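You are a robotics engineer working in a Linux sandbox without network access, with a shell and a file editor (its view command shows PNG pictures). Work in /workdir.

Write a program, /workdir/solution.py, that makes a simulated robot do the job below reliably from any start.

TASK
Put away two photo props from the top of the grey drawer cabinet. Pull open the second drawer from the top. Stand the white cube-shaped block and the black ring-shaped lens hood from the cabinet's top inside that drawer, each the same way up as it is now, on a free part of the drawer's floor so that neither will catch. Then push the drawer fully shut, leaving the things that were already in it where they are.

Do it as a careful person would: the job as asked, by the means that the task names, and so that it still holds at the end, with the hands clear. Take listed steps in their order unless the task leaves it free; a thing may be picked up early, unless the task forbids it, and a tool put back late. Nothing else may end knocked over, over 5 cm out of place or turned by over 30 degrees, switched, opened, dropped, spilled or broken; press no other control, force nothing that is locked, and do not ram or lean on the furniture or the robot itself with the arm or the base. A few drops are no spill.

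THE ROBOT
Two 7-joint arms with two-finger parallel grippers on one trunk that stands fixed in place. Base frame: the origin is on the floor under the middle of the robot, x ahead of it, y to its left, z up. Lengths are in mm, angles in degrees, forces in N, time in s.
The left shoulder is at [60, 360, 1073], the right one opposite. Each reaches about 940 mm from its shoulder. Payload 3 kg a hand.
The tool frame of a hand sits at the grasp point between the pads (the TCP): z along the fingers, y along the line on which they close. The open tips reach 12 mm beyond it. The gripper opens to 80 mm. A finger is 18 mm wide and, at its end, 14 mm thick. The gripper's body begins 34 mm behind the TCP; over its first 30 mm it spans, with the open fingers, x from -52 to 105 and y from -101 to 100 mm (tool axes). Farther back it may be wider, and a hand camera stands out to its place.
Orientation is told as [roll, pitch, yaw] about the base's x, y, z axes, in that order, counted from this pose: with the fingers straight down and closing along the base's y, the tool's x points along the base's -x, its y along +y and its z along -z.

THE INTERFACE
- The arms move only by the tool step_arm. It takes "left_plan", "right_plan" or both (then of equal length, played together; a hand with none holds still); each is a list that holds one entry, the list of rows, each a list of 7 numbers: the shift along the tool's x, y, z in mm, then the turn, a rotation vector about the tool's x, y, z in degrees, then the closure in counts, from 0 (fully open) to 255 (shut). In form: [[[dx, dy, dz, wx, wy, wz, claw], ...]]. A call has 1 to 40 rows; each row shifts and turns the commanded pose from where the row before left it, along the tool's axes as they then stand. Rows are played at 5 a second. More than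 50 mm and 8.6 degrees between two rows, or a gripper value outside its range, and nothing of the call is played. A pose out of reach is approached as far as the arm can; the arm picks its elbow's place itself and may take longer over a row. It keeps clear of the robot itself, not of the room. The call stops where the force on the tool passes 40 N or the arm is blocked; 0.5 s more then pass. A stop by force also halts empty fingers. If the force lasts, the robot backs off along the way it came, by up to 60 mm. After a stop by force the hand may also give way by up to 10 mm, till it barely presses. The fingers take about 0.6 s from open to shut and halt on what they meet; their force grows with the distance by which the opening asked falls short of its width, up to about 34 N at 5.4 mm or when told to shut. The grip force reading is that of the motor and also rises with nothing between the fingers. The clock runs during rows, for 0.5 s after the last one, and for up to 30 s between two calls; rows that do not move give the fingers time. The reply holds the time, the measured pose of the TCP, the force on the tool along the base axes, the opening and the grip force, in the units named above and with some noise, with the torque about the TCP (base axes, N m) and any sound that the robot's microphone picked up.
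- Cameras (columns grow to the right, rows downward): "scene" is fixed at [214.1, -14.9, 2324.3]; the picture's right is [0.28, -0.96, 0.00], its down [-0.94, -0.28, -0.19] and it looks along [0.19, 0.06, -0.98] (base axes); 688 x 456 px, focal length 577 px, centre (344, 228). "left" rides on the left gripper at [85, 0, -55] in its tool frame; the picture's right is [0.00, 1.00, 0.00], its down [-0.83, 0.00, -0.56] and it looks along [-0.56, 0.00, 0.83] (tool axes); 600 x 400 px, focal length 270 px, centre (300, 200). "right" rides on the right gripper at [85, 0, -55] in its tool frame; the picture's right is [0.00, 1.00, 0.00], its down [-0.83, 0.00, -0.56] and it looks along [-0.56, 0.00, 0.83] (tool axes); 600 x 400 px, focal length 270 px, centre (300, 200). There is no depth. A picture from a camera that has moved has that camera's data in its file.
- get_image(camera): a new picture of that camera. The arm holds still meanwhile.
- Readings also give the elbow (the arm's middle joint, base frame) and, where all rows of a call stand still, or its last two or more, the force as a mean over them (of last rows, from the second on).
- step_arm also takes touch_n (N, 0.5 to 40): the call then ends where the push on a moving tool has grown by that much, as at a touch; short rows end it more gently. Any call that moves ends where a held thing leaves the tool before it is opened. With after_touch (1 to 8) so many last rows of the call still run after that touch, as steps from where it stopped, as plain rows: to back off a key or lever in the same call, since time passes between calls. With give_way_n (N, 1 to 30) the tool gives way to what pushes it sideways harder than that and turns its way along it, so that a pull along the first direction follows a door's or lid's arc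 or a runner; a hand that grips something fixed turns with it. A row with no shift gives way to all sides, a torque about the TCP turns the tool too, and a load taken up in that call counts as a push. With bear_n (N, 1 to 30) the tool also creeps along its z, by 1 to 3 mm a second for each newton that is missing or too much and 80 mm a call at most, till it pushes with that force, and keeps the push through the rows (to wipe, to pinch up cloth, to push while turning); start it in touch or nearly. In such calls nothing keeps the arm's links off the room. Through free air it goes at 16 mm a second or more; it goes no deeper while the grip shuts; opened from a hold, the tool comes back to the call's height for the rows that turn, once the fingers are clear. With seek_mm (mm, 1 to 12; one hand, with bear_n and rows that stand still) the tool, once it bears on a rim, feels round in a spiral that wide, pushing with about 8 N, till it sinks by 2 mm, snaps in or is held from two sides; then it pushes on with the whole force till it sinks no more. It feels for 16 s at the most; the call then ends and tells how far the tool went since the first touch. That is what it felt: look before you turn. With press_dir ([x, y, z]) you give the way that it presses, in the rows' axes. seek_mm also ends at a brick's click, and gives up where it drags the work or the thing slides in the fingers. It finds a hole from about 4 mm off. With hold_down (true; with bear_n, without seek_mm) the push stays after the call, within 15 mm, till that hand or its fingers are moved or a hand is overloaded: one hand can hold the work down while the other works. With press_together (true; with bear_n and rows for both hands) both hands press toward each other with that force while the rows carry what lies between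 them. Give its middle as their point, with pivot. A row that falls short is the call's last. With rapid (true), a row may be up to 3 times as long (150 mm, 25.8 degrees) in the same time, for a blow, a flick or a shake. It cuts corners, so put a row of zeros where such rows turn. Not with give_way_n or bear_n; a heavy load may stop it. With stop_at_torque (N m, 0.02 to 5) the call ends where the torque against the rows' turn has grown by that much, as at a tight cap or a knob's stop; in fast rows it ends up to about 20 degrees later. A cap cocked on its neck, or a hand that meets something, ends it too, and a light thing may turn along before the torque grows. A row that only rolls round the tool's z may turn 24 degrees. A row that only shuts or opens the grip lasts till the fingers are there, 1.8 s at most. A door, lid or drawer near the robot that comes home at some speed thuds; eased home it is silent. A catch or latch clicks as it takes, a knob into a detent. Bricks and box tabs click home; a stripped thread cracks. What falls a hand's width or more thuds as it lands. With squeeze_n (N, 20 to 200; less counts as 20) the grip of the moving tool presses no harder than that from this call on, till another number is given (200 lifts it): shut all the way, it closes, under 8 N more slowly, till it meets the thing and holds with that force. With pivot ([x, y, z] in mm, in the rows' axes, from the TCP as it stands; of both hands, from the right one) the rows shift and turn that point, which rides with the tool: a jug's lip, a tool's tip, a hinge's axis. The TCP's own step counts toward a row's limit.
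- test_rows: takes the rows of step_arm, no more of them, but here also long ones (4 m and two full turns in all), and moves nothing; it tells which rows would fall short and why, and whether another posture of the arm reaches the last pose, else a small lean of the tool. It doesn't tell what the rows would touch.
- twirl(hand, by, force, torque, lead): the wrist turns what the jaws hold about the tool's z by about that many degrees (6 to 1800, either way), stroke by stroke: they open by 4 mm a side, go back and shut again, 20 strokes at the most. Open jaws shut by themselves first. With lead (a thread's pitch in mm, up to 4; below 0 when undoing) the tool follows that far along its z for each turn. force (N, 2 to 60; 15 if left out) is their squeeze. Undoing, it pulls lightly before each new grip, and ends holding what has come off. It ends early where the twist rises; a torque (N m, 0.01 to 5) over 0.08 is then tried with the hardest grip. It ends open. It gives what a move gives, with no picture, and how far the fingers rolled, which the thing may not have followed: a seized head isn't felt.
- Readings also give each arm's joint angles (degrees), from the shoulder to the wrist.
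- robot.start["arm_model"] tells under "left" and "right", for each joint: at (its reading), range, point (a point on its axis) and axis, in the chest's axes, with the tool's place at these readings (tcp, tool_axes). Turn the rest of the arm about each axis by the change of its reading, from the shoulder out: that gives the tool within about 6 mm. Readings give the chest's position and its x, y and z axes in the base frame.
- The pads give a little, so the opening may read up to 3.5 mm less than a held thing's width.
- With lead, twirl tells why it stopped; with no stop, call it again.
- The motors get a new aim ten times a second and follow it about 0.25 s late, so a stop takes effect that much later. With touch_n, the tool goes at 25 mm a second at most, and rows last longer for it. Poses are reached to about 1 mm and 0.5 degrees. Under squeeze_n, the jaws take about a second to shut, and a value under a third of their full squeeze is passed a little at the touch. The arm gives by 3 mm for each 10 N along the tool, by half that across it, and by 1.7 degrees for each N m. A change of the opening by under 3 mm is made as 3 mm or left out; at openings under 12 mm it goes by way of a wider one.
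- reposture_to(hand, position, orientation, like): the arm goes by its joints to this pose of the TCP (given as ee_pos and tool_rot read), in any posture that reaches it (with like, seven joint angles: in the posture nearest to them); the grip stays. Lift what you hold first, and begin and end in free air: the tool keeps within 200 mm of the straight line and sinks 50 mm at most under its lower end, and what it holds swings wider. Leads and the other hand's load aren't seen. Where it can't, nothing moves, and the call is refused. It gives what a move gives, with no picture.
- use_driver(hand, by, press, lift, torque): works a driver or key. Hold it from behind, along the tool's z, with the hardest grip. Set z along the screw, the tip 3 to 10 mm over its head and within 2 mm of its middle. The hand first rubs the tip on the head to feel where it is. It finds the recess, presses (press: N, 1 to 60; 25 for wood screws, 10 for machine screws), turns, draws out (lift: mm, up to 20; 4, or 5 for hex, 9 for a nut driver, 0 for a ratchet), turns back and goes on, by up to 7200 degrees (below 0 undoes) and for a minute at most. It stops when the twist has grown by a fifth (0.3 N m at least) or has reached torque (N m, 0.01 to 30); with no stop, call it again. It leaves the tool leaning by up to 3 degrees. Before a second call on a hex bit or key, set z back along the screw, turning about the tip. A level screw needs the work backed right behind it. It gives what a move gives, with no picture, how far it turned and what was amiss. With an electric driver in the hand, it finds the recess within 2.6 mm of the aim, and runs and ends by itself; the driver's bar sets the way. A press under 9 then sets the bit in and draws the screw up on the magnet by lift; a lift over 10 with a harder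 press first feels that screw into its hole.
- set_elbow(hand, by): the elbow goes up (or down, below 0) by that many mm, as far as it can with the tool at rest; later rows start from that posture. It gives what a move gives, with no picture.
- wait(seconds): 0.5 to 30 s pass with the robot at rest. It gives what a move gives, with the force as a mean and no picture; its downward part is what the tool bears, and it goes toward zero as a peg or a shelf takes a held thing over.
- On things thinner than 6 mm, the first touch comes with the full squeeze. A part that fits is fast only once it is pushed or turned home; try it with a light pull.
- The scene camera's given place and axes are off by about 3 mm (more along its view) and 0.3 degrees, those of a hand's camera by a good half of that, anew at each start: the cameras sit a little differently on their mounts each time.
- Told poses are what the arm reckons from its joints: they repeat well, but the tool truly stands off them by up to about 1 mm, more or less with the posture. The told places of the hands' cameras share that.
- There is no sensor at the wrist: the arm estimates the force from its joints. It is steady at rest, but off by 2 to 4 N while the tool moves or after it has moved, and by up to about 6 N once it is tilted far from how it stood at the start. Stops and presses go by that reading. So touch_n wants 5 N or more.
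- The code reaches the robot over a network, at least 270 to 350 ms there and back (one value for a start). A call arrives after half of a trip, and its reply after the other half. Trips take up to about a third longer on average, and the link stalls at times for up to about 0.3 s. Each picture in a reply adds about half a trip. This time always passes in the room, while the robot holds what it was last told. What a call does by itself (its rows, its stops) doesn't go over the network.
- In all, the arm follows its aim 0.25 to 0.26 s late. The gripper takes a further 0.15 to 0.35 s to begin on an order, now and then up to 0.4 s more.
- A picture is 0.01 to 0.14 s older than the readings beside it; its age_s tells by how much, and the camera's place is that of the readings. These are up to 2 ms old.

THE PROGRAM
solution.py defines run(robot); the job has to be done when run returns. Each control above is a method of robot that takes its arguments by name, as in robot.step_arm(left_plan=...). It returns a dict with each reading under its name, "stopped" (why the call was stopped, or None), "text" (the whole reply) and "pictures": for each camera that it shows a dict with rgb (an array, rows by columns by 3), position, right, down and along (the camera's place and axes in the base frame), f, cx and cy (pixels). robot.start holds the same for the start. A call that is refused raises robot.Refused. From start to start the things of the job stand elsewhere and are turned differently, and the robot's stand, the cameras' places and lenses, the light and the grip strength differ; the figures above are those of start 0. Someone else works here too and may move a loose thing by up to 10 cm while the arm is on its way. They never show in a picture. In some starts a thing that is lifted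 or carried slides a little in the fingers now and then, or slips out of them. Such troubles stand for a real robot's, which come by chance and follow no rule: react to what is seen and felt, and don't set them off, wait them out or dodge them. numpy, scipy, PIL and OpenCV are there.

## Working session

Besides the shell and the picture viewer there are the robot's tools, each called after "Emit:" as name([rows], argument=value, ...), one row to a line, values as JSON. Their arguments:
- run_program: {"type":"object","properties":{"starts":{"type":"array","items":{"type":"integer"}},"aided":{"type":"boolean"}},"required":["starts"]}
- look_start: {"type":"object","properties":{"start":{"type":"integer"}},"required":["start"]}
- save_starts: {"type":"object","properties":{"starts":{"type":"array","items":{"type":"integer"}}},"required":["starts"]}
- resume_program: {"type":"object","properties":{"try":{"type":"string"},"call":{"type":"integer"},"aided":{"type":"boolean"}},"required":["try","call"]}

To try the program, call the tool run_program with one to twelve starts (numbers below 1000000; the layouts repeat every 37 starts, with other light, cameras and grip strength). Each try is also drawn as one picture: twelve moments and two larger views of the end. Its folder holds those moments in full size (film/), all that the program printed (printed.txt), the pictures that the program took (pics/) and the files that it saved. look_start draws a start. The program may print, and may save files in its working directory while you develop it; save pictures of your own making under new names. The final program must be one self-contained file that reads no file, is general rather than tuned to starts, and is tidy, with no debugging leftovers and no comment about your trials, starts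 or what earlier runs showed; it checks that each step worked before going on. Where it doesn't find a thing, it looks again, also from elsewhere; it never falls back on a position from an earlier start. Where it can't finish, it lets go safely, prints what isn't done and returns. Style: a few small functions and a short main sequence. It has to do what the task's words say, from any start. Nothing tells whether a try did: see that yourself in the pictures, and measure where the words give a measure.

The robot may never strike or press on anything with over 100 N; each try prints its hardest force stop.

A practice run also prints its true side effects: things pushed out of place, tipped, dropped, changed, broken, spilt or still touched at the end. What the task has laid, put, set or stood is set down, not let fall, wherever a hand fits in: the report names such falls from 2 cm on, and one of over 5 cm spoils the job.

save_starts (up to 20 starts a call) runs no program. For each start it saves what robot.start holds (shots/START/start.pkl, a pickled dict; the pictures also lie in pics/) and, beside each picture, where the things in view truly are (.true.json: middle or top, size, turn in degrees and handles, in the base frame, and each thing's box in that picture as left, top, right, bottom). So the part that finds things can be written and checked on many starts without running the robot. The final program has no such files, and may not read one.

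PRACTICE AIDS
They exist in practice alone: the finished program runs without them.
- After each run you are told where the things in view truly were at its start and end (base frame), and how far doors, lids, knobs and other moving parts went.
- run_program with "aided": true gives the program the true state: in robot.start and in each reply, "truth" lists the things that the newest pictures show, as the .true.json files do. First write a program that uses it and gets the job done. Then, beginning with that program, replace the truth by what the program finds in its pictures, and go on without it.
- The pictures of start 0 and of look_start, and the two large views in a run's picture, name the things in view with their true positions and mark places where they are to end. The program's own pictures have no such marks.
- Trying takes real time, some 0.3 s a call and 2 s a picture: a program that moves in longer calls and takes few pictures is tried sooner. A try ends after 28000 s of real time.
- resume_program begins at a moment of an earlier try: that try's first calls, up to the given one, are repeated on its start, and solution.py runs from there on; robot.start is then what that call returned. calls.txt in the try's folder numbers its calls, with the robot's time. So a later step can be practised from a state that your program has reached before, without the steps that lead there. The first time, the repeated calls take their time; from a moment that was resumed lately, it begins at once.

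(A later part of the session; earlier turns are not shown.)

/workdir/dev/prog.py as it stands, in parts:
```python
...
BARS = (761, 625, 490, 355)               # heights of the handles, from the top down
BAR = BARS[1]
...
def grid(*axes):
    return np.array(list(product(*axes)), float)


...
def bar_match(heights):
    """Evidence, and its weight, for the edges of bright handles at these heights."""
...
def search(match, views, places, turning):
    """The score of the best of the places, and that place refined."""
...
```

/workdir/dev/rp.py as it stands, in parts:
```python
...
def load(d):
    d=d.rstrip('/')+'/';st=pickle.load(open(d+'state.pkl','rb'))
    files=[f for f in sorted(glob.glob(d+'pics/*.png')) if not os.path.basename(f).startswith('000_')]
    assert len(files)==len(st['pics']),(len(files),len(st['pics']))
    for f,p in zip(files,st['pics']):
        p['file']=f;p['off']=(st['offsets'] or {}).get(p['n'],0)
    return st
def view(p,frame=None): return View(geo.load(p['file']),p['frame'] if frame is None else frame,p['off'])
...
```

```bash
cd /workdir; sed -n 420,900p dev/prog.py; cat dev/hook.py dev/mk.sh dev/lg.sh
```

```text
    beside = np.cross(up, sides)
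    middles = size * np.vstack([sides, sides + 2 * up, sides + beside + up])
    along = np.repeat(np.vstack([beside, beside, 0 * sides + up]), 7, 0)
    across = np.repeat(np.vstack([sides - up / 2, sides + up / 2, (sides + beside) * 0.8]), 7, 0)
    points = np.repeat(middles, 7, 0) + along * np.resize(np.linspace(-0.8, 0.8, 7), (84, 1)) * size
    reach = blur * np.resize([0.4, 1.3, 0.8], (84, 1))
    crossing, running = (np.abs(view.contrast(poses, points, way * reach)) for way in (across, along))
    facing = eyes(view, poses) @ sides.T > size
    weights = np.hstack([facing, 1 - facing * 0.5, 0.7 * (facing ^ np.roll(facing, -1, 1))])
    return (crossing - running) / (crossing + running + 0.03), np.repeat(weights, 7, 1)


def scores(match, views, places, blur):
    """How well the views bear out each place (x, y, z, heading), at most one."""
    result = []
    for part in np.array_split(places, len(places) // 4000 + 1):
        poses = frames(part)
        total = seen = possible = 0
        for view in views:
            value, weight = match(view, poses, blur)
            total = total + np.nansum(value * weight, 1)
            seen = seen + (weight * np.isfinite(value)).sum(1)
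            possible = possible + weight.sum(1)
        result.append(total / np.maximum(seen, 0.6 * possible))
    return np.concatenate(result)


def search(match, views, places, turning):
    """The score of the best of the places, and that place refined."""
    rough, found = scores(match, views, places, 5.0), []
    for _ in range(8):
        place = places[rough.argmax()]
        rough[np.linalg.norm((places - place) * (1, 1, 1, 1.6), axis=1) < 25] = -1
        for step, blur in ((3, 4.0), (2, 3.0), (1.2, 2.5), (0.7, 2.0), (0.3, 1.5)):
            steps = np.arange(-2, 3) * step
            nearby = place + grid(steps, steps, [0], steps * turning if turning else [0])
            place = nearby[scores(match, views, nearby, blur).argmax()]
        found.append((scores(match, views, place[None], 2.5)[0], place))
    return max(found, key=lambda item: item[0])


def find_prop(prop, views, area, level, taken=None):
    """The score and place (x, y, z, heading) of the prop's best likeness in the area, off what is taken."""
    places = grid(np.arange(area[0] + 15, area[1] - 15, 6), np.arange(area[2] + 15, area[3] - 15, 6),
                  [level], [0] if prop.round else np.arange(0, 90, 10))
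    if taken:
        places = places[taken.distance(places[:, :3]) > 20]
    return search(hood_match if prop.round else block_match, views, places, 0 if prop.round else 1)


def silhouette(view, prop, place, area):
    """The cells of the area that the prop hides from this view."""
    rays = carried(flat(place[:3], place[3]), hull(prop)) - view.eye
    points = view.eye + rays * (place[2] - view.eye[2]) / rays[:, 2:]
    mask = np.zeros(cells(area, 0).shape[:2], np.uint8)
    corners = np.rint((points[:, 1::-1] - (area[2], area[0])) / CELL).astype(np.int32)
    return ndimage.binary_dilation(cv2.fillConvexPoly(mask, cv2.convexHull(corners), 1), iterations=4)


def map_things(views, area, level, props):
    """Which cells of a surface are covered by something dark, and which by anything but the props."""
    points = cells(area, level)
    dark = covered = behind = np.ones(points.shape[:2], bool)
    for view in views:
        image = view.at(points)
        shaded = np.any([0 * behind] + [silhouette(view, *each, area) for each in props.items()], 0)
        hidden = np.isnan(image) | shaded
        image[hidden] = np.nanmedian(image)
        coarse = ndimage.median_filter(image[::6, ::6], 17, mode="reflect")
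        image -= cv2.resize(coarse, image.shape[::-1])
        black = ndimage.binary_fill_holes(ndimage.binary_closing(image < -0.45, iterations=2))
        light = ndimage.binary_opening(cv2.GaussianBlur(image, (0, 0), 2) > 0.2, iterations=3)
        dark = dark & (ndimage.binary_fill_holes(image < -0.75) | hidden)
        covered = covered & (black | hidden | (light & (level == TOP)))
        behind = behind & shaded
    return ndimage.binary_opening(dark & ~behind, iterations=6), covered & ~behind


def footprint(prop, place, area, margin=0.0):
    """The cells of the area that the prop stands on."""
    own = (cells(area, place[2]) - place[:3]) @ flat((0, 0, 0), place[3])[:3, :3]
    return np.linalg.norm(own, 2 if prop.round else np.inf, axis=-1) < prop.foot + margin


def find_cabinet(left, right):
    """Sets the room's frame from the four handles: roughly from afar, then from in front of them."""
    room = left.room
    right.rest()
    left.rest()
    points = grid(np.arange(-300, 300, 6), np.arange(-300, 300, 25), [0])
    places = np.vstack([np.c_[carried(flat((650, 100, 0), heading), points), np.full(len(points), heading)]
                        for heading in range(0, 91, 5)])
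    for position, heading in (((400, 0, 1200), 45), ((350, 150, 1150), 10), ((500, -100, 1150), 70)):
        left.slide(tool(position, heading), 40)
        score, place = search(bar_match(BARS), [left.look()], places, 0.6)
        if score > 0.2:
            room.frame = flat(place[:3], place[3])
            place = find_bars(left, BARS, 0.0)
            room.frame = room.frame @ flat(place[:3], place[3])
            return
    raise Trouble("the cabinet's handles were not found")


def find_bars(arm, heights, pulled):
    """The place of these handles, looked for about so far out."""
    places = grid(np.arange(-60, 60, 4) - pulled, np.arange(-30, 31, 10), [0], (-3, 0, 3))
    for aside in (0, 80, -60):
        view = arm.look_from((-min(pulled + 170, 330), aside, 960), (-pulled, aside, BAR))
        score, place = search(bar_match(heights), [view], places, 0.4)
        if score > 0.25:
            return place
    raise Trouble("the drawer's handle was not found")


def survey(arm, aside):
    """Two views each of the drawer's floor and the cabinet's top."""
    arm.park()
    views = {FLOOR: [arm.look_from((-200, y + aside, 1020), (-150, y, FLOOR)) for y in (140, -60)],
             TOP: [arm.look_from((-100, y + aside, 1320), (185, y, TOP)) for y in (30, 210)]}
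    arm.park()
    return views


def find_props(room, views):
    """The places of the props that are seen standing on the top or, beside what was there before, in the drawer."""
    places = {}
    for prop in PROPS:
        found = [find_prop(prop, views[TOP], TOP_AREA, TOP)]
        if room.contents:
            found.append(find_prop(prop, views[FLOOR], room.drawer_area(), FLOOR, room.contents))
        score, place = max(found, key=lambda item: item[0])
        if score > LIKENESS:
            places[prop] = place
    return places


def note_things(room, views, places, wanted):
    """Maps both surfaces. The props get their own heights, and the wanted one is left out."""
    for level, area in ((TOP, TOP_AREA), (FLOOR, room.drawer_area())):
        here = {prop: place for prop, place in places.items() if place[2] == level}
        dark, covered = map_things(views[level], area, level, here)
        room.things[level] = [Patch(area, covered, level, LOW[level])]
        room.things[level] += [Patch(area, footprint(prop, place, area), level, prop.height)
                               for prop, place in here.items() if prop is not wanted]
        if level == TOP:
            room.things[TOP].append(Patch(area, ndimage.binary_dilation(dark, iterations=4), TOP, TALL))
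    room.contents = room.contents or room.things[FLOOR][0]


# ---------------------------------------------------------------- planning

Plan = namedtuple("Plan", "merit arm hold place spot")


def hold_of(prop, tilt):
    """The tool's pose in the prop's frame; a tilted hand takes the block nearer its edge."""
    return tool((0 if prop.round else -0.38 * tilt, 0, prop.grip_height + 0.06 * abs(tilt)), 0, tilt)


def hand_gaps(room, poses, rises):
    points = np.concatenate([carried(poses, HAND[:, :3]) + (0, 0, rise) for rise in rises], -2)
    return room.clearance(points, np.tile(HAND[:, 3], len(rises)))


def picks(arm, prop, place, hold):
    """The two best ways round to take the prop with this hold: merit, place, joint angles."""
    headings = np.arange(0, 360, 15) if prop.round else place[3] + np.arange(0, 360, 90)
    places = grid(*place[:3, None], headings)
    grasps, options = frames(places) @ hold, []
    for turned, grasp, gap in zip(places, grasps, hand_gaps(arm.room, grasps, (0, 30, HOVER))):
        if gap > 4 and np.linalg.norm(carried(grasp, np.array([[0, 0, -207]])) - arm.shoulder()) < 815:
            route = arm.route(arm.joints(), arm.pose(), [shifted(grasp, z=HOVER), grasp], step=50)
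            if route.ease >= 0:
                twist = abs(route.joints[6] - arm.limits[6].mean())
                options.append((min(gap, 20) + min(route.ease, 25) - 0.02 * twist, turned, route.joints))
    return sorted(options, key=lambda option: -option[0])[:1 if prop.round else 2]


def drawer_spots(room, prop, later):
    """Free places on the drawer's floor and their merits; a later prop is left room in front."""
    area = room.drawer_area()
    points = grid(np.arange(area[0] + 30, -5, 6), np.arange(area[2] + 30, area[3] - 30, 10), [FLOOR])
    free = room.clearance(points[:, None], standing_on=FLOOR)
    points, free = points[free > prop.foot + 6], free[free > prop.foot + 6]
    spots = np.array([(*point, heading) for point in points for heading in range(-180, 180, 20)]).reshape(-1, 4)
    gaps = np.minimum(*[room.clearance(carried(frames(places), hull(prop)), standing_on=FLOOR)
                        for places in (spots, mouths(spots))])
    if later:
        apart = carried(np.linalg.inv(frames(spots)), points)
        apart = np.linalg.norm(np.maximum(np.abs(apart) - prop.foot, 0), axis=-1)
        left_over = np.where(points[:, 0] < spots[:, :1] - 60, np.minimum(apart, free) - later.foot, 0)
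        gaps = np.minimum(gaps, left_over.max(1, initial=0) - 5)
    return spots[gaps > 6], 2 * np.minimum(gaps[gaps > 6], 25)


def mouths(spots):
    """The places from which a prop is led level to its spots: in the drawer, clear of the handle above."""
    result = spots + (0, 0, LIFT, 0)
    result[..., 0] = np.where(spots[..., 2] == FLOOR, np.minimum(spots[..., 0], -70), spots[..., 0])
    return result


def nearer_spots(arm, prop, place):
    """Free places on the top from which this arm can take the prop from straight above."""
    points = grid(np.arange(80, 500, 25), np.arange(-220, 221, 25), [TOP])
    away = np.linalg.norm(points[:, :2] - place[:2], axis=1)
    near = np.linalg.norm(points[:, :2] - arm.shoulder()[:2], axis=1) < 770
    gaps = arm.room.clearance(points[:, None], standing_on=TOP) - prop.foot * (1 if prop.round else 1.42)
    keep = near & (gaps > 20) & (away > 40) & (away < 320)
    merits = 0.4 * np.minimum(gaps, 80) - 0.1 * away - 0.03 * points[:, 0]
    turns = (0, -30, 30)
    spots = np.array([(*point, place[3] + turn) for point in points[keep] for turn in turns]).reshape(-1, 4)
    return spots, np.repeat(merits[keep], len(turns)) - np.tile(np.abs(turns), keep.sum()) * 0.1


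def way_in(spot, hold):
    """The tool's poses at the spot's mouth, over the spot and on it."""
    return frames(np.array([mouths(spot), spot + (0, 0, LIFT, 0), spot])) @ hold


def carry_route(arm, joints, prop, hold, lifted, spot):
    """The way of the loaded hand from just over its grasp to just over the spot."""
    poses = way_in(spot, hold)
    load = carried(np.linalg.inv(hold), np.vstack([hull(prop), outline(prop) * prop.foot - (0, 0, SAG)]))
    route = arm.route(joints, lifted, poses[:2], load, 25)
    return route if route.ease < 0 else route._replace(ease=min(route.ease, arm.follow(route.joints, poses[2:])[1]))


def fitting(room, hold, spots, merits):
    """The spots where there is room for the hand with this hold, and their merits."""
    gaps = np.full(len(spots), 14.0)
    for places, rise in [(spots, 0), (spots, LIFT)] + [(mouths(spots), rise) for rise in range(0, 275, 25)]:
        free = gaps > 4
        if free.any():
            gaps[free] = np.minimum(gaps[free], hand_gaps(room, frames(places[free]) @ hold, [rise]))
    return spots[gaps > 4], (merits + 2.5 * gaps)[gaps > 4]


def best_spot(arm, joints, prop, hold, lifted, spots, merits):
    """The best of the spots that the arm can carry the prop to: merit, spot."""
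    best = (-np.inf, None)
    for _ in range(16):
        if len(spots) == 0 or merits.max() + 25 <= best[0]:
            break
        spot = spots[merits.argmax()]
        ease = carry_route(arm, joints, prop, hold, lifted, spot).ease
        if ease >= 0 and merits.max() + min(ease, 25) > best[0]:
            best = (merits.max() + min(ease, 25), spot)
        others = (spots[:, 3] != spot[3]) | (np.linalg.norm(spots[:, :2] - spot[:2], axis=1) > 60)
        spots, merits = spots[others], merits[others]
    return best


def plan_move(left, right, prop, place, later):
    """Straight into the drawer if the hand fits there; else first to a handier place on the top."""
    spots = drawer_spots(left.room, prop, later)
    if len(spots[0]) == 0:
        raise Trouble("there is no free place in the drawer")
    for arm, direct in ((left, True), (left, False), (right, False)):
        plans = []
        for tilt in (0, 10, -10, 20, -20, 30, -30) + (() if direct else (-38, 38, -46)):
            hold = hold_of(prop, tilt)
            for merit, turned, joints in picks(arm, prop, place, hold):
                choice = fitting(arm.room, hold, *(spots if direct else nearer_spots(left, prop, turned)))
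                lifted = shifted(flat(turned[:3], turned[3]) @ hold, z=LIFT)
                more, spot = best_spot(arm, joints, prop, hold, lifted, *choice)
                if spot is not None:
                    plans.append(Plan(merit + more - 0.4 * abs(tilt), arm, hold, turned, spot))
        if plans:
            return max(plans, key=lambda plan: plan.merit)
    raise Trouble("it is out of reach")


# ---------------------------------------------------------------- steps

def on_handle(x, dip):
    """The left hand's pose on the handle, the fingers dipping by that angle from the level."""
    return flat((x, 0, BAR)) @ pitched(90 - dip) @ tool((0, 0, 2), -90, 10)


def close_on_handle(arm):
    if not 7 < arm.grip(SHUT) < 16:
        raise Trouble("the fingers missed the handle")


def take_handle(arm, dip):
    grasp = on_handle(-arm.room.pulled, dip)
    arm.go(shifted(grasp @ flat((0, 0, -45)), x=-15, z=130) if arm.room.pulled > 100 else shifted(grasp, x=-130, z=60))
    arm.closure = ASTRIDE
    arm.slide(grasp @ flat((0, 0, -35)))
    arm.slide(grasp, 5, touch_n=9)
    close_on_handle(arm)


def roll_on_handle(arm, angle):
    """Swings the hand round the bar: steeper to clear the robot's body, flatter to clear the cabinet."""
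    arm.grip(200)
    bar = flat((arm.pose() @ flat((0, 0, 2)))[:3, 3])
    arm.slide(bar @ pitched(-angle) @ np.linalg.inv(bar) @ arm.pose())
    close_on_handle(arm)


def run_drawer(arm, pulled):
    """Slides the held drawer until it is so far out."""
    start = arm.pose()
    try:
        arm.slide(shifted(start, x=arm.room.pulled - pulled), 14, give_way_n=8, touch_n=20)
    finally:
        arm.room.pulled -= arm.pose()[0, 3] - start[0, 3]
    if not 7 < arm.read("finger_gap") < 16:
        raise Trouble("the handle slipped out of the fingers")


def leave_handle(arm):
    arm.grip(ASTRIDE)
    arm.slide(arm.pose() @ flat((0, 0, -35)))
    arm.slide(shifted(arm.pose(), x=-10, z=130) if arm.room.pulled > 100 else shifted(arm.pose(), x=-90, z=50))
    arm.grip(OPEN)


def open_drawer(arm):
    room = arm.room
    take_handle(arm, 25)
    run_drawer(arm, 110)
    roll_on_handle(arm, 18)
    for pulled in range(400, 250, -10):
        corners = carried(room.frame, grid([35 - pulled], (-297, 297), [0]))
        end = shifted(arm.pose(), x=room.pulled - pulled)
        away = end @ flat((0, 0, -40))
        if corners[:, 0].min() > TRUNK_FRONT + 9 and arm.can_play([end, away, shifted(away, x=-10, z=130)]):
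            break
    run_drawer(arm, pulled)
    leave_handle(arm)


def shut_drawer(arm):
    room = arm.room
    room.things[FLOOR] = []
    for attempt in range(4):
        room.pulled = -find_bars(arm, [BAR], room.pulled)[0]
        if attempt and room.pulled < 5:
            return
        take_handle(arm, 43 if room.pulled > 100 else 25)
        if room.pulled > 100:
            run_drawer(arm, 110)
            roll_on_handle(arm, -18)
        run_drawer(arm, min(15, room.pulled))
        arm.play(line(arm.pose(), shifted(arm.pose(), x=room.pulled + 12), 2), touch_n=12)
        room.pulled = 0.0
        leave_handle(arm)
    raise Trouble("the drawer does not stay shut")


def look_again(arm, prop, place):
    """The prop's place as the hand sees it from close by, with the heading that is nearest to the given one."""
    area = (place[0] - 35, place[0] + 35, place[1] - 35, place[1] + 35)
    score, seen = find_prop(prop, [arm.look()], area, place[2])
    seen[3] = place[3] + (0 if prop.round else (seen[3] - place[3] + 45) % 90 - 45)
    if score < LIKENESS or np.linalg.norm(seen[:2] - place[:2]) > 14 or abs(seen[3] - place[3]) > 10:
        raise Trouble("it is no longer where it was seen")
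    return seen


def holds(arm, prop):
    return 2 * prop.head - 8 < arm.read("finger_gap") < 2 * prop.foot + 3


def pick_up(plan, prop):
    """Takes the prop and lifts it a little; returns the hold as it came out."""
    arm = plan.arm
    arm.go(shifted(flat(plan.place[:3], plan.place[3]) @ plan.hold, z=HOVER))
    place = look_again(arm, prop, plan.place)
    frame = flat(place[:3], place[3])
    arm.slide(shifted(frame @ plan.hold, z=HOVER - 10))
    arm.slide(frame @ plan.hold, 5, touch_n=7)
    arm.look()
    arm.grip(SHUT)
    if not holds(arm, prop):
        raise Trouble("the fingers missed it")
    hold = np.linalg.inv(frame) @ arm.pose()
    hold[1, 3] = 0
    arm.slide(shifted(arm.pose(), z=LIFT), 10)
    arm.look()
    return hold


def touch_down(arm, depth):
    """Lowers the hand by up to that much; tells whether it touched."""
    return not arm.play(line(arm.pose(), shifted(arm.pose(), z=-depth), 3), touch_n=7)


def set_down(arm, prop, hold, spot):
    """Carries the prop over the spot, lowers it till it touches, lets go and draws back."""
    path, _, ease = carry_route(arm, arm.joints(), prop, hold, arm.pose(), spot)
    if ease < 0:
        raise Trouble("there is no clear way to carry it")
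    arm.move(path)
    arm.look()
    if not (holds(arm, prop) and touch_down(arm, LIFT + 10) and holds(arm, prop)):
        raise Trouble("it did not come down in the fingers")
    arm.grip(OPEN)
    mouth, over, _ = way_in(spot, hold)
    arm.move(np.vstack([line(arm.pose(), over, 10), line(over, mouth, 15), line(mouth, shifted(mouth, z=40))]))


def let_go(arm, prop):
    """Ends a move that went wrong: sets down what is still held, and lifts the open hand away."""
    if arm.closure == SHUT and holds(arm, prop):
        touch_down(arm, 330)
    arm.grip(OPEN)
    arm.play(line(arm.pose(), shifted(arm.pose(), z=LIFT), 10), touch_n=10)


def is_stowed(room, prop, place):
    return place[2] == FLOOR and room.contents.distance(carried(frames(place[None]), hull(prop))).min() > 0


def stow_props(left, right):
    """Looks, moves the first prop that is not yet in the drawer, and so on till both are seen there."""
    room, asides = left.room, [0]
    for _ in range(12):
        views = survey(left, asides[-1])
        places = find_props(room, views)
        waiting = [prop for prop in PROPS if prop not in places or not is_stowed(room, prop, places[prop])]
        if not waiting:
            return
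        prop = waiting[0]
        if prop not in places:
            if len(asides) > 2:
                raise Trouble(f"the {prop.name} is not to be seen standing anywhere")
            asides.append(70 if len(asides) == 1 else -70)
            continue
        note_things(room, views, places, prop)
        plan = plan_move(left, right, prop, places[prop], waiting[1] if waiting[1:] else None)
        try:
            set_down(plan.arm, prop, pick_up(plan, prop), plan.spot)
        except Trouble as trouble:
            print(f"{prop.name}: {trouble}")
            let_go(plan.arm, prop)
        if plan.arm is right:
            right.park()
    raise Trouble("too many moves went wrong")


def run(robot):
    room = Room()
    left, right = Arm(robot, "left", room), Arm(robot, "right", room)
    find_cabinet(left, right)
    open_drawer(left)
    stow_props(left, right)
    shut_drawer(left)
    left.park()


# ---- DEV HOOK
import time as _t, traceback as _tb, pickle as _pk, functools as _ft
np.set_printoptions(precision=1, suppress=True, linewidth=200)
_L = open("log.txt", "w")
_S = {"room": None, "n": 0, "depth": 0, "truth": {}, "t": 0}
def _log(*a):
    print("  " * _S["depth"], *a, file=_L); _L.flush()
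def _once(key, *a):
    text = " ".join(map(str, a))
    if _S.get(key) != text: _S[key] = text; _log(text)
def _short(x):
    if isinstance(x, Arm): return x.side
    if isinstance(x, Prop): return x.name
    if isinstance(x, Plan): return "Plan(m=%.1f %s tilt=%.0f place=%s spot=%s)" % (x.merit, x.arm.side, np.degrees(np.arctan2(x.hold[0, 2], -x.hold[2, 2])), x.place, x.spot)
    if isinstance(x, np.ndarray): return str(x) if x.size <= 8 else ("pose%s" % x[:3, 3] if x.shape == (4, 4) else "arr%s" % (x.shape,))
    if isinstance(x, (float, np.floating)): return "%.2f" % x
    if isinstance(x, (tuple, list)): return "(" + ",".join(map(_short, x)) + ")"
    if isinstance(x, dict) and "rgb" in x: return "pic"
    if isinstance(x, dict): return "{" + ",".join(_short(k) + ":" + _short(v) for k, v in x.items()) + "}"
    if isinstance(x, (int, str, bool, type(None))): return str(x)
    return type(x).__name__
def _wrap(name):
    if name not in globals(): return
    f = globals()[name]
    @_ft.wraps(f)
    def g(*a, **k):
        _log(">", name, *map(_short, a)); _S["depth"] += 1; t = _t.process_time()
        try:
            r = f(*a, **k)
        except BaseException as e:
            _S["depth"] -= 1; _log("!", name, repr(e)); raise
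        _S["depth"] -= 1; _log("<", name, _short(r), "cpu %.1f" % (_t.process_time() - t))
        return r
    globals()[name] = g
for _n in "find_cabinet find_bars search find_prop plan_move open_drawer shut_drawer pick_up set_down stow_props find_props look_again survey park take_handle leave_handle run_drawer roll_on_handle check_stowed locate let_go inspect".split():
    _wrap(_n)
class _Spy:
    def __init__(s, r): s._r = r; s.start = r.start; s.Refused = r.Refused; s.note(r.start)
    def note(s, reply):
        T = reply.get("truth")
        if not T: return
        room = _S["room"]
        for t in (T["things"] if isinstance(T, dict) else T):
            _S["truth"][t["name"]] = t
        if room is not None and room.frame[0, 3]:
            inv = np.linalg.inv(room.frame)
            for t in (T["things"] if isinstance(T, dict) else T):
                if "block" in t["name"] or "fifty-five millimetre lens" in t["name"]:
                    _once(t["name"], "   TRUE", t["name"][:12], carried(inv, np.array([t["centre"]], float))[0], "yaw %.1f" % ((t.get("yaw", 0) - np.degrees(np.arctan2(room.frame[1, 0], room.frame[0, 0]))) % 90), "tilt", t.get("tilt"))
                if t["name"].startswith("second") and "handles" in t:
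                    _once("h", "   TRUE handle", carried(inv, np.array(t["handles"], float))[0], "frame yaw %.2f" % np.degrees(np.arctan2(room.frame[1, 0], room.frame[0, 0])))
    def __getattr__(s, name):
        f = getattr(s._r, name)
        def g(**k):
            _S["n"] += 1
            r = f(**k)
            side = "right" if "right_plan" in k or k.get("hand") == "right" or k.get("camera") == "right" else "left"
            opts = {a: b for a, b in k.items() if "plan" not in a and name != "reposture_to" and a != "camera"}
            if side + "_ee_pos" in r and name != "test_rows":
                p = carried(np.linalg.inv(_S["room"].frame), np.array([r[side + "_ee_pos"]]))[0]
                _log("#%d" % _S["n"], name, side[0], len(k.get(side + "_plan", [[]])[0]), opts or "", "t", r["time_s"], p, "F", r[side + "_contact_force"], "gap", r[side + "_finger_gap"], r[side + "_finger_force"], "q", np.rint(r[side + "_joint angles"]).astype(int), r["stopped"] or "", {a: b for a, b in r.items() if "sound" in a or "heard" in a} or "")
            else:
                _log("#%d" % _S["n"], name, side[0], opts or "", r.get(side + " hand would fall short", "")[:150])
            s.note(r)
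            if name == "get_image":
                _S.setdefault("pics", []).append(dict(n=_S["n"], camera=k["camera"], frame=_S["room"].frame.copy(), pulled=_S["room"].pulled, truth=r.get("truth"), all=dict(_S["truth"]), by=[f.name for f in _tb.extract_stack()[-8:-1]]))
            return r
        return g
_co = camera_offset
def camera_offset(*a):
    r = _co(*a); _S.setdefault("off", {})[_S["n"]] = r; return r
_Room = Room
class Room(_Room):
    def __init__(s): super().__init__(); _S["room"] = s
_run = run
def run(robot):
    try:
        _run(_Spy(robot))
    except BaseException as e:
        _log(_tb.format_exc()); print("EXC", repr(e)[:300])
    _pk.dump(dict(frame=_S["room"].frame, pulled=_S["room"].pulled, truth=_S["truth"], pics=_S.get("pics"), offsets=_S.get("off")), open("state.pkl", "wb"))
cd /workdir
if [ "$1" = dev ]; then cat dev/prog.py dev/hook.py > solution.py; else cp dev/prog.py solution.py; fi
python -m py_compile solution.py
grep -v -e camera_offset -e '> search' -e 'get_image' -e '[<>] survey' -e '[<>] park' -e '> find_prop' -e '< find_prop' $1/log.txt | sed 's/step_arm //; s/stopped in//; s/the commanded pose.*//' | tr -s ' ' | cut -c1-${2:-170}
```

```bash
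cd /workdir; cat dev/t13.py; ls runs; for s in runs/011*; do echo $s; python dev/t13.py $s; done 2>&1 | cut -c1-200
```

```text
from rp import *
def err(prop,pl,t):
    e=pl-t;e[3]=(e[3]+45)%90-45;return e[[0,1,3]] if not prop.round else e[:2]
def best(prop,V,area,lv,t,taken=None):
    sc,pl=find_prop(prop,V,area,lv,taken)
    ok=t is not None and abs(t[2]-lv)<4
    places = grid(np.arange(area[0] + 15, area[1] - 15, 6), np.arange(area[2] + 15, area[3] - 15, 6),[lv], [0] if prop.round else np.arange(0, 90, 10))
    if taken: places = places[taken.distance(places[:, :3]) > 20]
    if ok: places=places[np.linalg.norm(places[:,:2]-t[:2],axis=1)>75]
    f=search(hood_match if prop.round else block_match,V,places,0 if prop.round else 1) if ok else (sc,pl)
    return ('%.2f %s '%(sc,err(prop,pl,t)) if ok else '')+'f%.2f@%.0f,%.0f'%(f[0],*f[1][:2])
if __name__=='__main__':
  for d in sys.argv[1:]:
    st=load(d);print(d)
    for p in st['pics']:
        if p['camera']=='left' and 'find_cabinet' in p['by'] and 'find_bars' not in p['by']:
            points = grid(np.arange(-300, 300, 6), np.arange(-300, 300, 25), [0])
            places = np.vstack([np.c_[carried(flat((650, 100, 0), heading), points), np.full(len(points), heading)] for heading in range(0, 91, 5)])
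            H=st['frame'][:2,3];v=[view(p)]
            sc,pl=search(bar_match(BARS),v,places,.6);print('  cab %.2f'%sc,pl-[*H,0,45],'false %.2f'%search(bar_match(BARS),v,places[np.linalg.norm(places[:,:2]-H,axis=1)>60],.6)[0])
    for room,views,places,waiting,P in rebuild(st):
        T=truth(P[-1]);
        for prop in PROPS:
            print('  ',prop.name[:5],'TOP',best(prop,views[TOP],TOP_AREA,TOP,T.get(prop)),'| FLOOR',best(prop,views[FLOOR],room.drawer_area(),FLOOR,T.get(prop),room.contents))
    for p in st['pics']:
        if 'pick_up' in p['by'] or 'set_down' in p['by']:
            v=view(p);T=truth(p);prop=min(T,key=lambda k:np.linalg.norm(T[k][:3]-v.eye));t=T[prop]
            sc,pl=find_prop(prop,[v],(t[0]-35,t[0]+35,t[1]-35,t[1]+35),t[2]);print('     close',os.path.basename(p['file'])[:3],p['by'][-3],prop.name[:5],'%.2f'%sc,err(prop,pl,t))
003_start7
004_start0
004_start25
004_start3
004_start5
005_start0
005_start20
005_start3
005_start5
006_start4
007_start4
008_start0
009_start0
010_start0
010_start4
011_start0
011_start12
011_start20
011_start25
runs/011_start0
runs/011_start0
  cab 0.47 [0.3 0.7 0.  0. ] false 0.27
   white TOP 0.82 [ 0.  -0.1 -0.2] f0.34@469,198 | FLOOR f0.27@-174,-115
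   lens  TOP 0.71 [ 1.6 -0.6] f0.37@470,199 | FLOOR f0.14@-280,-206
   white TOP f0.37@472,200 | FLOOR 0.66 [-0.2  1.1 -1.1] f0.26@-175,-115
   lens  TOP 0.71 [ 1.2 -0.3] f0.37@470,201 | FLOOR f0.13@-280,-215
     close 048 g white 0.76 [ 0.2 -0.4 -0.4]
     close 051 g white 0.48 [ 0.3 -0.7 -0.4]
     close 055 g white 0.52 [ 0.1  0.3 -0.4]
     close 058 g white 0.54 [ 0.4  0.1 -1. ]
runs/011_start12
runs/011_start12
  cab 0.52 [-0.6  1.9  0.  -0.2] false 0.30
   white TOP 0.78 [-0.6 -1.3 -0.4] f0.34@446,54 | FLOOR f0.29@-264,89
   lens  TOP 0.66 [-0.4 -0.5] f0.35@467,199 | FLOOR f0.30@-266,98
   white TOP f0.35@468,198 | FLOOR 0.61 [-2.3  0.3  0. ] f0.31@-263,91
   lens  TOP 0.66 [-0.9 -0.6] f0.35@467,199 | FLOOR f0.30@-267,100
   white TOP f0.35@469,199 | FLOOR 0.61 [-2.   0.6  0.4] f0.30@-263,90
   lens  TOP 0.66 [-0.4 -0.9] f0.35@467,199 | FLOOR f0.30@-267,100
   white TOP f0.35@468,198 | FLOOR 0.60 [-1.9  0.7  1.2] f0.30@-269,197
   lens  TOP 0.66 [-0.7 -0.2] f0.35@468,201 | FLOOR f0.30@-267,100
     close 044 g white 0.69 [-0.1  0.3  0. ]
     close 047 g white 0.47 [19.7  4.9 21.4]
     close 051 g white 0.46 [-1.7 -0.5 -2.1]
     close 054 g white 0.51 [0.4 1.8 0.4]
     close 076 g white 0.02 [-31.6 -31.9 -39.3]
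     close 095 g white 0.03 [-34.4 -34.1 -32.9]
runs/011_start20
runs/011_start20
  cab 0.49 [0.8 0.2 0.  0.4] false 0.28
   white TOP 0.75 [ 1.6 -4.6 -0.5] f0.35@471,200 | FLOOR f0.25@-154,162
   lens  TOP 0.75 [ 3.9 -4. ] f0.40@469,200 | FLOOR f0.13@-105,-214
   white TOP f0.36@473,200 | FLOOR 0.61 [ 0.8 -3.2  1.4] f0.24@-155,162
   lens  TOP 0.74 [ 4.5 -4. ] f0.39@470,200 | FLOOR f0.13@-106,-215
     close 046 g white 0.69 [ 1.6 -2.   0.2]
     close 049 g white 0.60 [ -7.2 -14.  -15.8]
     close 053 g white 0.53 [ 6.   8.2 16.1]
     close 056 g white 0.57 [1.  0.1 2.2]
runs/011_start25
runs/011_start25
  cab 0.54 [-0.2 -1.   0.   0.3] false 0.33
  cab 0.59 [ 1.  -2.2  0.   0. ] false 0.35
  cab 0.51 [-0.1  0.9  0.   0.2] false 0.33
   white TOP 0.61 [ 1.6 -4.1  0.5] f0.37@469,200 | FLOOR f0.27@-155,162
   lens  TOP 0.68 [ 3.  -1.4] f0.36@468,201 | FLOOR f0.12@-99,-218
```

```bash
cd /workdir; cat dev/rp.py; cat > dev/t15.py <<'E'
from rp import *
for d in sys.argv[1:]:
    st=load(d);print(d)
    for p in st['pics']:
        if 'find_bars' in p['by']:
            one='shut_drawer' in p['by']
            pulled=p['pulled']
            places = grid(np.arange(-60, 60, 4) - pulled, np.arange(-30, 31, 10), [0], (-3, 0, 3))
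            m=bar_match([BAR] if one else BARS);v=[view(p)]
            sc,pl=search(m,v,places,.4)
            f=search(m,v,places[np.abs(places[:,0]-pl[0])>25],.4)
            print('  ',one,'%.0f %.2f'%(pulled,sc),pl,'false %.2f'%f[0],f[1])
E
python dev/t15.py runs/010* runs/011*
```

```text
import sys,time,json,pickle,glob,os;sys.path.insert(0,'/workdir/dev')
from prog import *
import geo,prog
np.set_printoptions(precision=1,suppress=True,linewidth=200)
def load(d):
    d=d.rstrip('/')+'/';st=pickle.load(open(d+'state.pkl','rb'))
    files=[f for f in sorted(glob.glob(d+'pics/*.png')) if not os.path.basename(f).startswith('000_')]
    assert len(files)==len(st['pics']),(len(files),len(st['pics']))
    for f,p in zip(files,st['pics']):
        p['file']=f;p['off']=(st['offsets'] or {}).get(p['n'],0)
    return st
def view(p,frame=None): return View(geo.load(p['file']),p['frame'] if frame is None else frame,p['off'])
def truth(p,key='all'):
    out={};inv=np.linalg.inv(p['frame']);yaw=np.degrees(np.arctan2(p['frame'][1,0],p['frame'][0,0]))
    for prop,name in((BLOCK,'square display block'),(HOOD,'fifty-five millimetre lens hood')):
        t=p['all'].get(name)
        if t: out[prop]=np.r_[carried(inv,np.array([t['centre']],float))[0]-(0,0,prop.height/2),0 if prop.round else (t['yaw']-yaw)%90]
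    return out
def surveys(st):
    P=[p for p in st['pics'] if 'survey' in p['by']]
    return [P[i:i+4] for i in range(0,len(P)-3,4)]
def rebuild(st):
    room=Room()
    for P in surveys(st):
        room.frame=P[0]['frame'];room.pulled=P[0]['pulled']
        V=[view(p) for p in P];views={FLOOR:V[:2],TOP:V[2:]}
        places=find_props(room,views)
        waiting=[p for p in PROPS if p not in places or not is_stowed(room,p,places[p])]
        note_things(room,views,places,waiting[0] if waiting else None)
        yield room,views,places,waiting,P
def picture(room,views):
    ims=[]
    for lv,area in((FLOOR,room.drawer_area()),(TOP,TOP_AREA)):
        for v in views[lv]:
            im=cv2.cvtColor(np.nan_to_num(np.exp(v.at(cells(area,lv)))-8).clip(0,255).astype(np.uint8),cv2.COLOR_GRAY2BGR)
            for p in room.things[lv]:
                m=p.map==0;e=m&~ndimage.binary_erosion(m)
                im[e]=(0,0,255) if p.top-lv==TALL else (0,255,255) if p.top-lv==LOW[lv] else (0,255,0)
            ims.append(np.pad(im,((0,230-im.shape[0]),(0,2),(0,0))))
    return np.hstack(ims)
if __name__=='__main__':
    rows=[]
    for d in sys.argv[1:]:
        st=load(d)
        for room,views,places,waiting,P in rebuild(st):
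            im=picture(room,views);cv2.putText(im,d[5:],(3,220),0,0.5,(255,255,255));rows.append(im)
    if len(rows)%2: rows.append(rows[0]*0)
    cv2.imwrite('dev/o.png',np.vstack([np.hstack(rows[i:i+2]) for i in range(0,len(rows),2)]))Traceback (most recent call last):
  File "/workdir/dev/t15.py", line 3, in <module>
    st=load(d);print(d)
  File "/workdir/dev/rp.py", line 8, in load
    assert len(files)==len(st['pics']),(len(files),len(st['pics']))
                           ~~^^^^^^^^
KeyError: 'pics'
```

```bash
cd /workdir; python dev/t15.py runs/011*; sed -i 's/if score > 0.2:/if score > 0.4:/' dev/prog.py; sh dev/mk.sh dev
```

```text
runs/011_start0
   False 0 0.49 [-1.2 -1.1  0.   0. ] false 0.23 [46.  28.7  0.  -0.8]
runs/011_start12
   False 0 0.54 [-4.  -2.6  0.   0. ] false 0.22 [ 42.3 -30.8   0.    0. ]
runs/011_start20
   False 0 0.46 [-1.8  0.5  0.  -0.4] false 0.24 [44.7 30.   0.  -1.1]
runs/011_start25
   False 0 0.54 [16.3 -5.5  0.   0.2] false 0.22 [ 68.2 -36.    0.    0.7]
```

Emit:
run_program(starts=[0,12,20,25], aided=true)

```text
start 0: the program ran to its end; ended at 245 s after 105 calls; force stops 0; side effects: none; picture: runs/012_start0/film.png
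truly, at the start (base frame, mm): second gear cabinet drawer middle [805.0, 240.0, 609.0], slid to 0.0 (shut 0.0, open 445.0); square display block middle [532.0, 247.0, 905.0], turned -119.0 degrees; fifty-five millimetre lens hood middle [884.0, 344.0, 891.0], turned 177.0 degrees; grey card middle [697.0, 301.0, 871.0], turned -51.0 degrees; pen middle [811.0, 529.0, 945.0], turned 46.0 degrees; pencil middle [840.0, 517.0, 959.0], turned 105.0 degrees; pen middle [804.0, 554.0, 945.0], turned -16.0 degrees; pencil middle [823.0, 579.0, 959.0], turned -74.0 degrees; pen middle [859.0, 540.0, 945.0], turned 163.0 degrees; boxed flash middle [449.0, 704.0, 1177.0], turned -42.0 degrees; marker pen middle [845.0, 558.0, 941.0], turned -28.0 degrees
truly, at the end (base frame, mm): second gear cabinet drawer middle [805.0, 240.0, 609.0], slid to -0.0 (shut 0.0, open 445.0)
truly, parts that move: second gear cabinet drawer slides from 0 (shut) to 445 (open) mm: 0 at the start, 0 to 368.7 on the way, -0 at the end; top gear cabinet drawer slides from 0 (shut) to 445 (open) mm: 0 at the start, 0 to 0 on the way, 0 at the end; third gear cabinet drawer slides from 0 (shut) to 445 (open) mm: 0 at the start, 0 to 0 on the way, 0 at the end; bottom gear cabinet drawer slides from 0 (shut) to 445 (open) mm: 0 at the start, 0 to 0 on the way, 0 at the end

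start 12: the program ran to its end; ended at 303 s after 127 calls; force stops 0; side effects: none; picture: runs/012_start12/film.png
truly, at the start (base frame, mm): second gear cabinet drawer middle [841.0, 275.0, 609.0], slid to 0.0 (shut 0.0, open 445.0); square display block middle [726.0, 145.0, 905.0], turned -85.0 degrees; fifty-five millimetre lens hood middle [963.0, 463.0, 891.0], turned 55.0 degrees; boxed flash middle [484.0, 739.0, 1177.0], turned -42.0 degrees; grey card middle [732.0, 336.0, 871.0], turned -51.0 degrees
truly, at the end (base frame, mm): second gear cabinet drawer middle [841.0, 275.0, 609.0], slid to 0.0 (shut 0.0, open 445.0)
truly, parts that move: second gear cabinet drawer slides from 0 (shut) to 445 (open) mm: 0 at the start, 0 to 401 on the way, 0 at the end; top gear cabinet drawer slides from 0 (shut) to 445 (open) mm: 0 at the start, 0 to 0 on the way, 0 at the end; third gear cabinet drawer slides from 0 (shut) to 445 (open) mm: 0 at the start, 0 to 0 on the way, 0 at the end; bottom gear cabinet drawer slides from 0 (shut) to 445 (open) mm: 0 at the start, 0 to 0 on the way, 0 at the end

start 20: the program ran to its end; ended at 230 s after 123 calls; force stops 0; side effects: display block tipped; display block was dropped, not set down; picture: runs/012_start20/film.png
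truly, at the start (base frame, mm): second gear cabinet drawer middle [770.0, 275.0, 609.0], slid to 0.0 (shut 0.0, open 445.0); square display block middle [667.0, 142.0, 905.0], turned -30.0 degrees; fifty-five millimetre lens hood middle [810.0, 320.0, 891.0], turned -46.0 degrees; grey card middle [661.0, 336.0, 871.0], turned -51.0 degrees
truly, at the end (base frame, mm): second gear cabinet drawer middle [523.0, 28.0, 609.0], slid to 349.0 (shut 0.0, open 445.0); square display block middle [315.0, 106.0, 634.0], turned -148.0 degrees; second gear cabinet drawer inside top [569.0, 74.0, 593.0], turned -45.0 degrees; fifty-five millimetre lens hood middle [810.0, 320.0, 891.0], turned -46.0 degrees
truly, parts that move: second gear cabinet drawer slides from 0 (shut) to 445 (open) mm: 0 at the start, 0 to 349 on the way, 349 at the end; top gear cabinet drawer slides from 0 (shut) to 445 (open) mm: 0 at the start, 0 to 0 on the way, 0 at the end; third gear cabinet drawer slides from 0 (shut) to 445 (open) mm: 0 at the start, 0 to 0 on the way, 0 at the end; bottom gear cabinet drawer slides from 0 (shut) to 445 (open) mm: 0 at the start, 0 to 0 on the way, 0 at the end
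white block: stopped in row 4 (left hand): the held thing left the tool; the commanded pose is now the measured one
white block: stopped in row 1 (left hand): the held thing left the tool; the commanded pose is now the measured one
white block: stopped in row 7 (left hand): the held thing left the tool; the commanded pose is now the measured one
EXC Trouble('the white block is not to be seen standing anywhere')

start 25: the program ran to its end; ended at 290 s after 127 calls; force stops 0; side effects: none; picture: runs/012_start25/film.png
truly, at the start (base frame, mm): second gear cabinet drawer middle [770.0, 346.0, 609.0], slid to 0.0 (shut 0.0, open 445.0); square display block middle [914.0, 132.0, 905.0], turned -71.0 degrees; fifty-five millimetre lens hood middle [894.0, 497.0, 891.0], turned -87.0 degrees; grey card middle [661.0, 407.0, 871.0], turned -51.0 degrees; pen middle [775.0, 635.0, 945.0], turned 46.0 degrees; pencil middle [804.0, 623.0, 959.0], turned 105.0 degrees; pen middle [768.0, 661.0, 945.0], turned -16.0 degrees; pencil middle [788.0, 685.0, 959.0], turned -74.0 degrees; pen middle [823.0, 646.0, 945.0], turned 163.0 degrees; marker pen middle [809.0, 664.0, 941.0], turned -28.0 degrees; pen pot middle [796.0, 654.0, 919.0], turned -135.0 degrees; short spare divider middle [836.0, 204.0, 887.0], turned 52.0 degrees; top gear cabinet drawer middle [770.0, 346.0, 744.0], slid to 0.0 (shut 0.0, open 445.0)
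truly, at the end (base frame, mm): second gear cabinet drawer middle [770.0, 346.0, 609.0], slid to 0.0 (shut 0.0, open 445.0)
truly, parts that move: second gear cabinet drawer slides from 0 (shut) to 445 (open) mm: 0 at the start, 0 to 348.2 on the way, 0 at the end; top gear cabinet drawer slides from 0 (shut) to 445 (open) mm: 0 at the start, 0 to 0 on the way, 0 at the end; third gear cabinet drawer slides from 0 (shut) to 445 (open) mm: 0 at the start, 0 to 0 on the way, 0 at the end; bottom gear cabinet drawer slides from 0 (shut) to 445 (open) mm: 0 at the start, 0 to 0 on the way, 0 at the end
```

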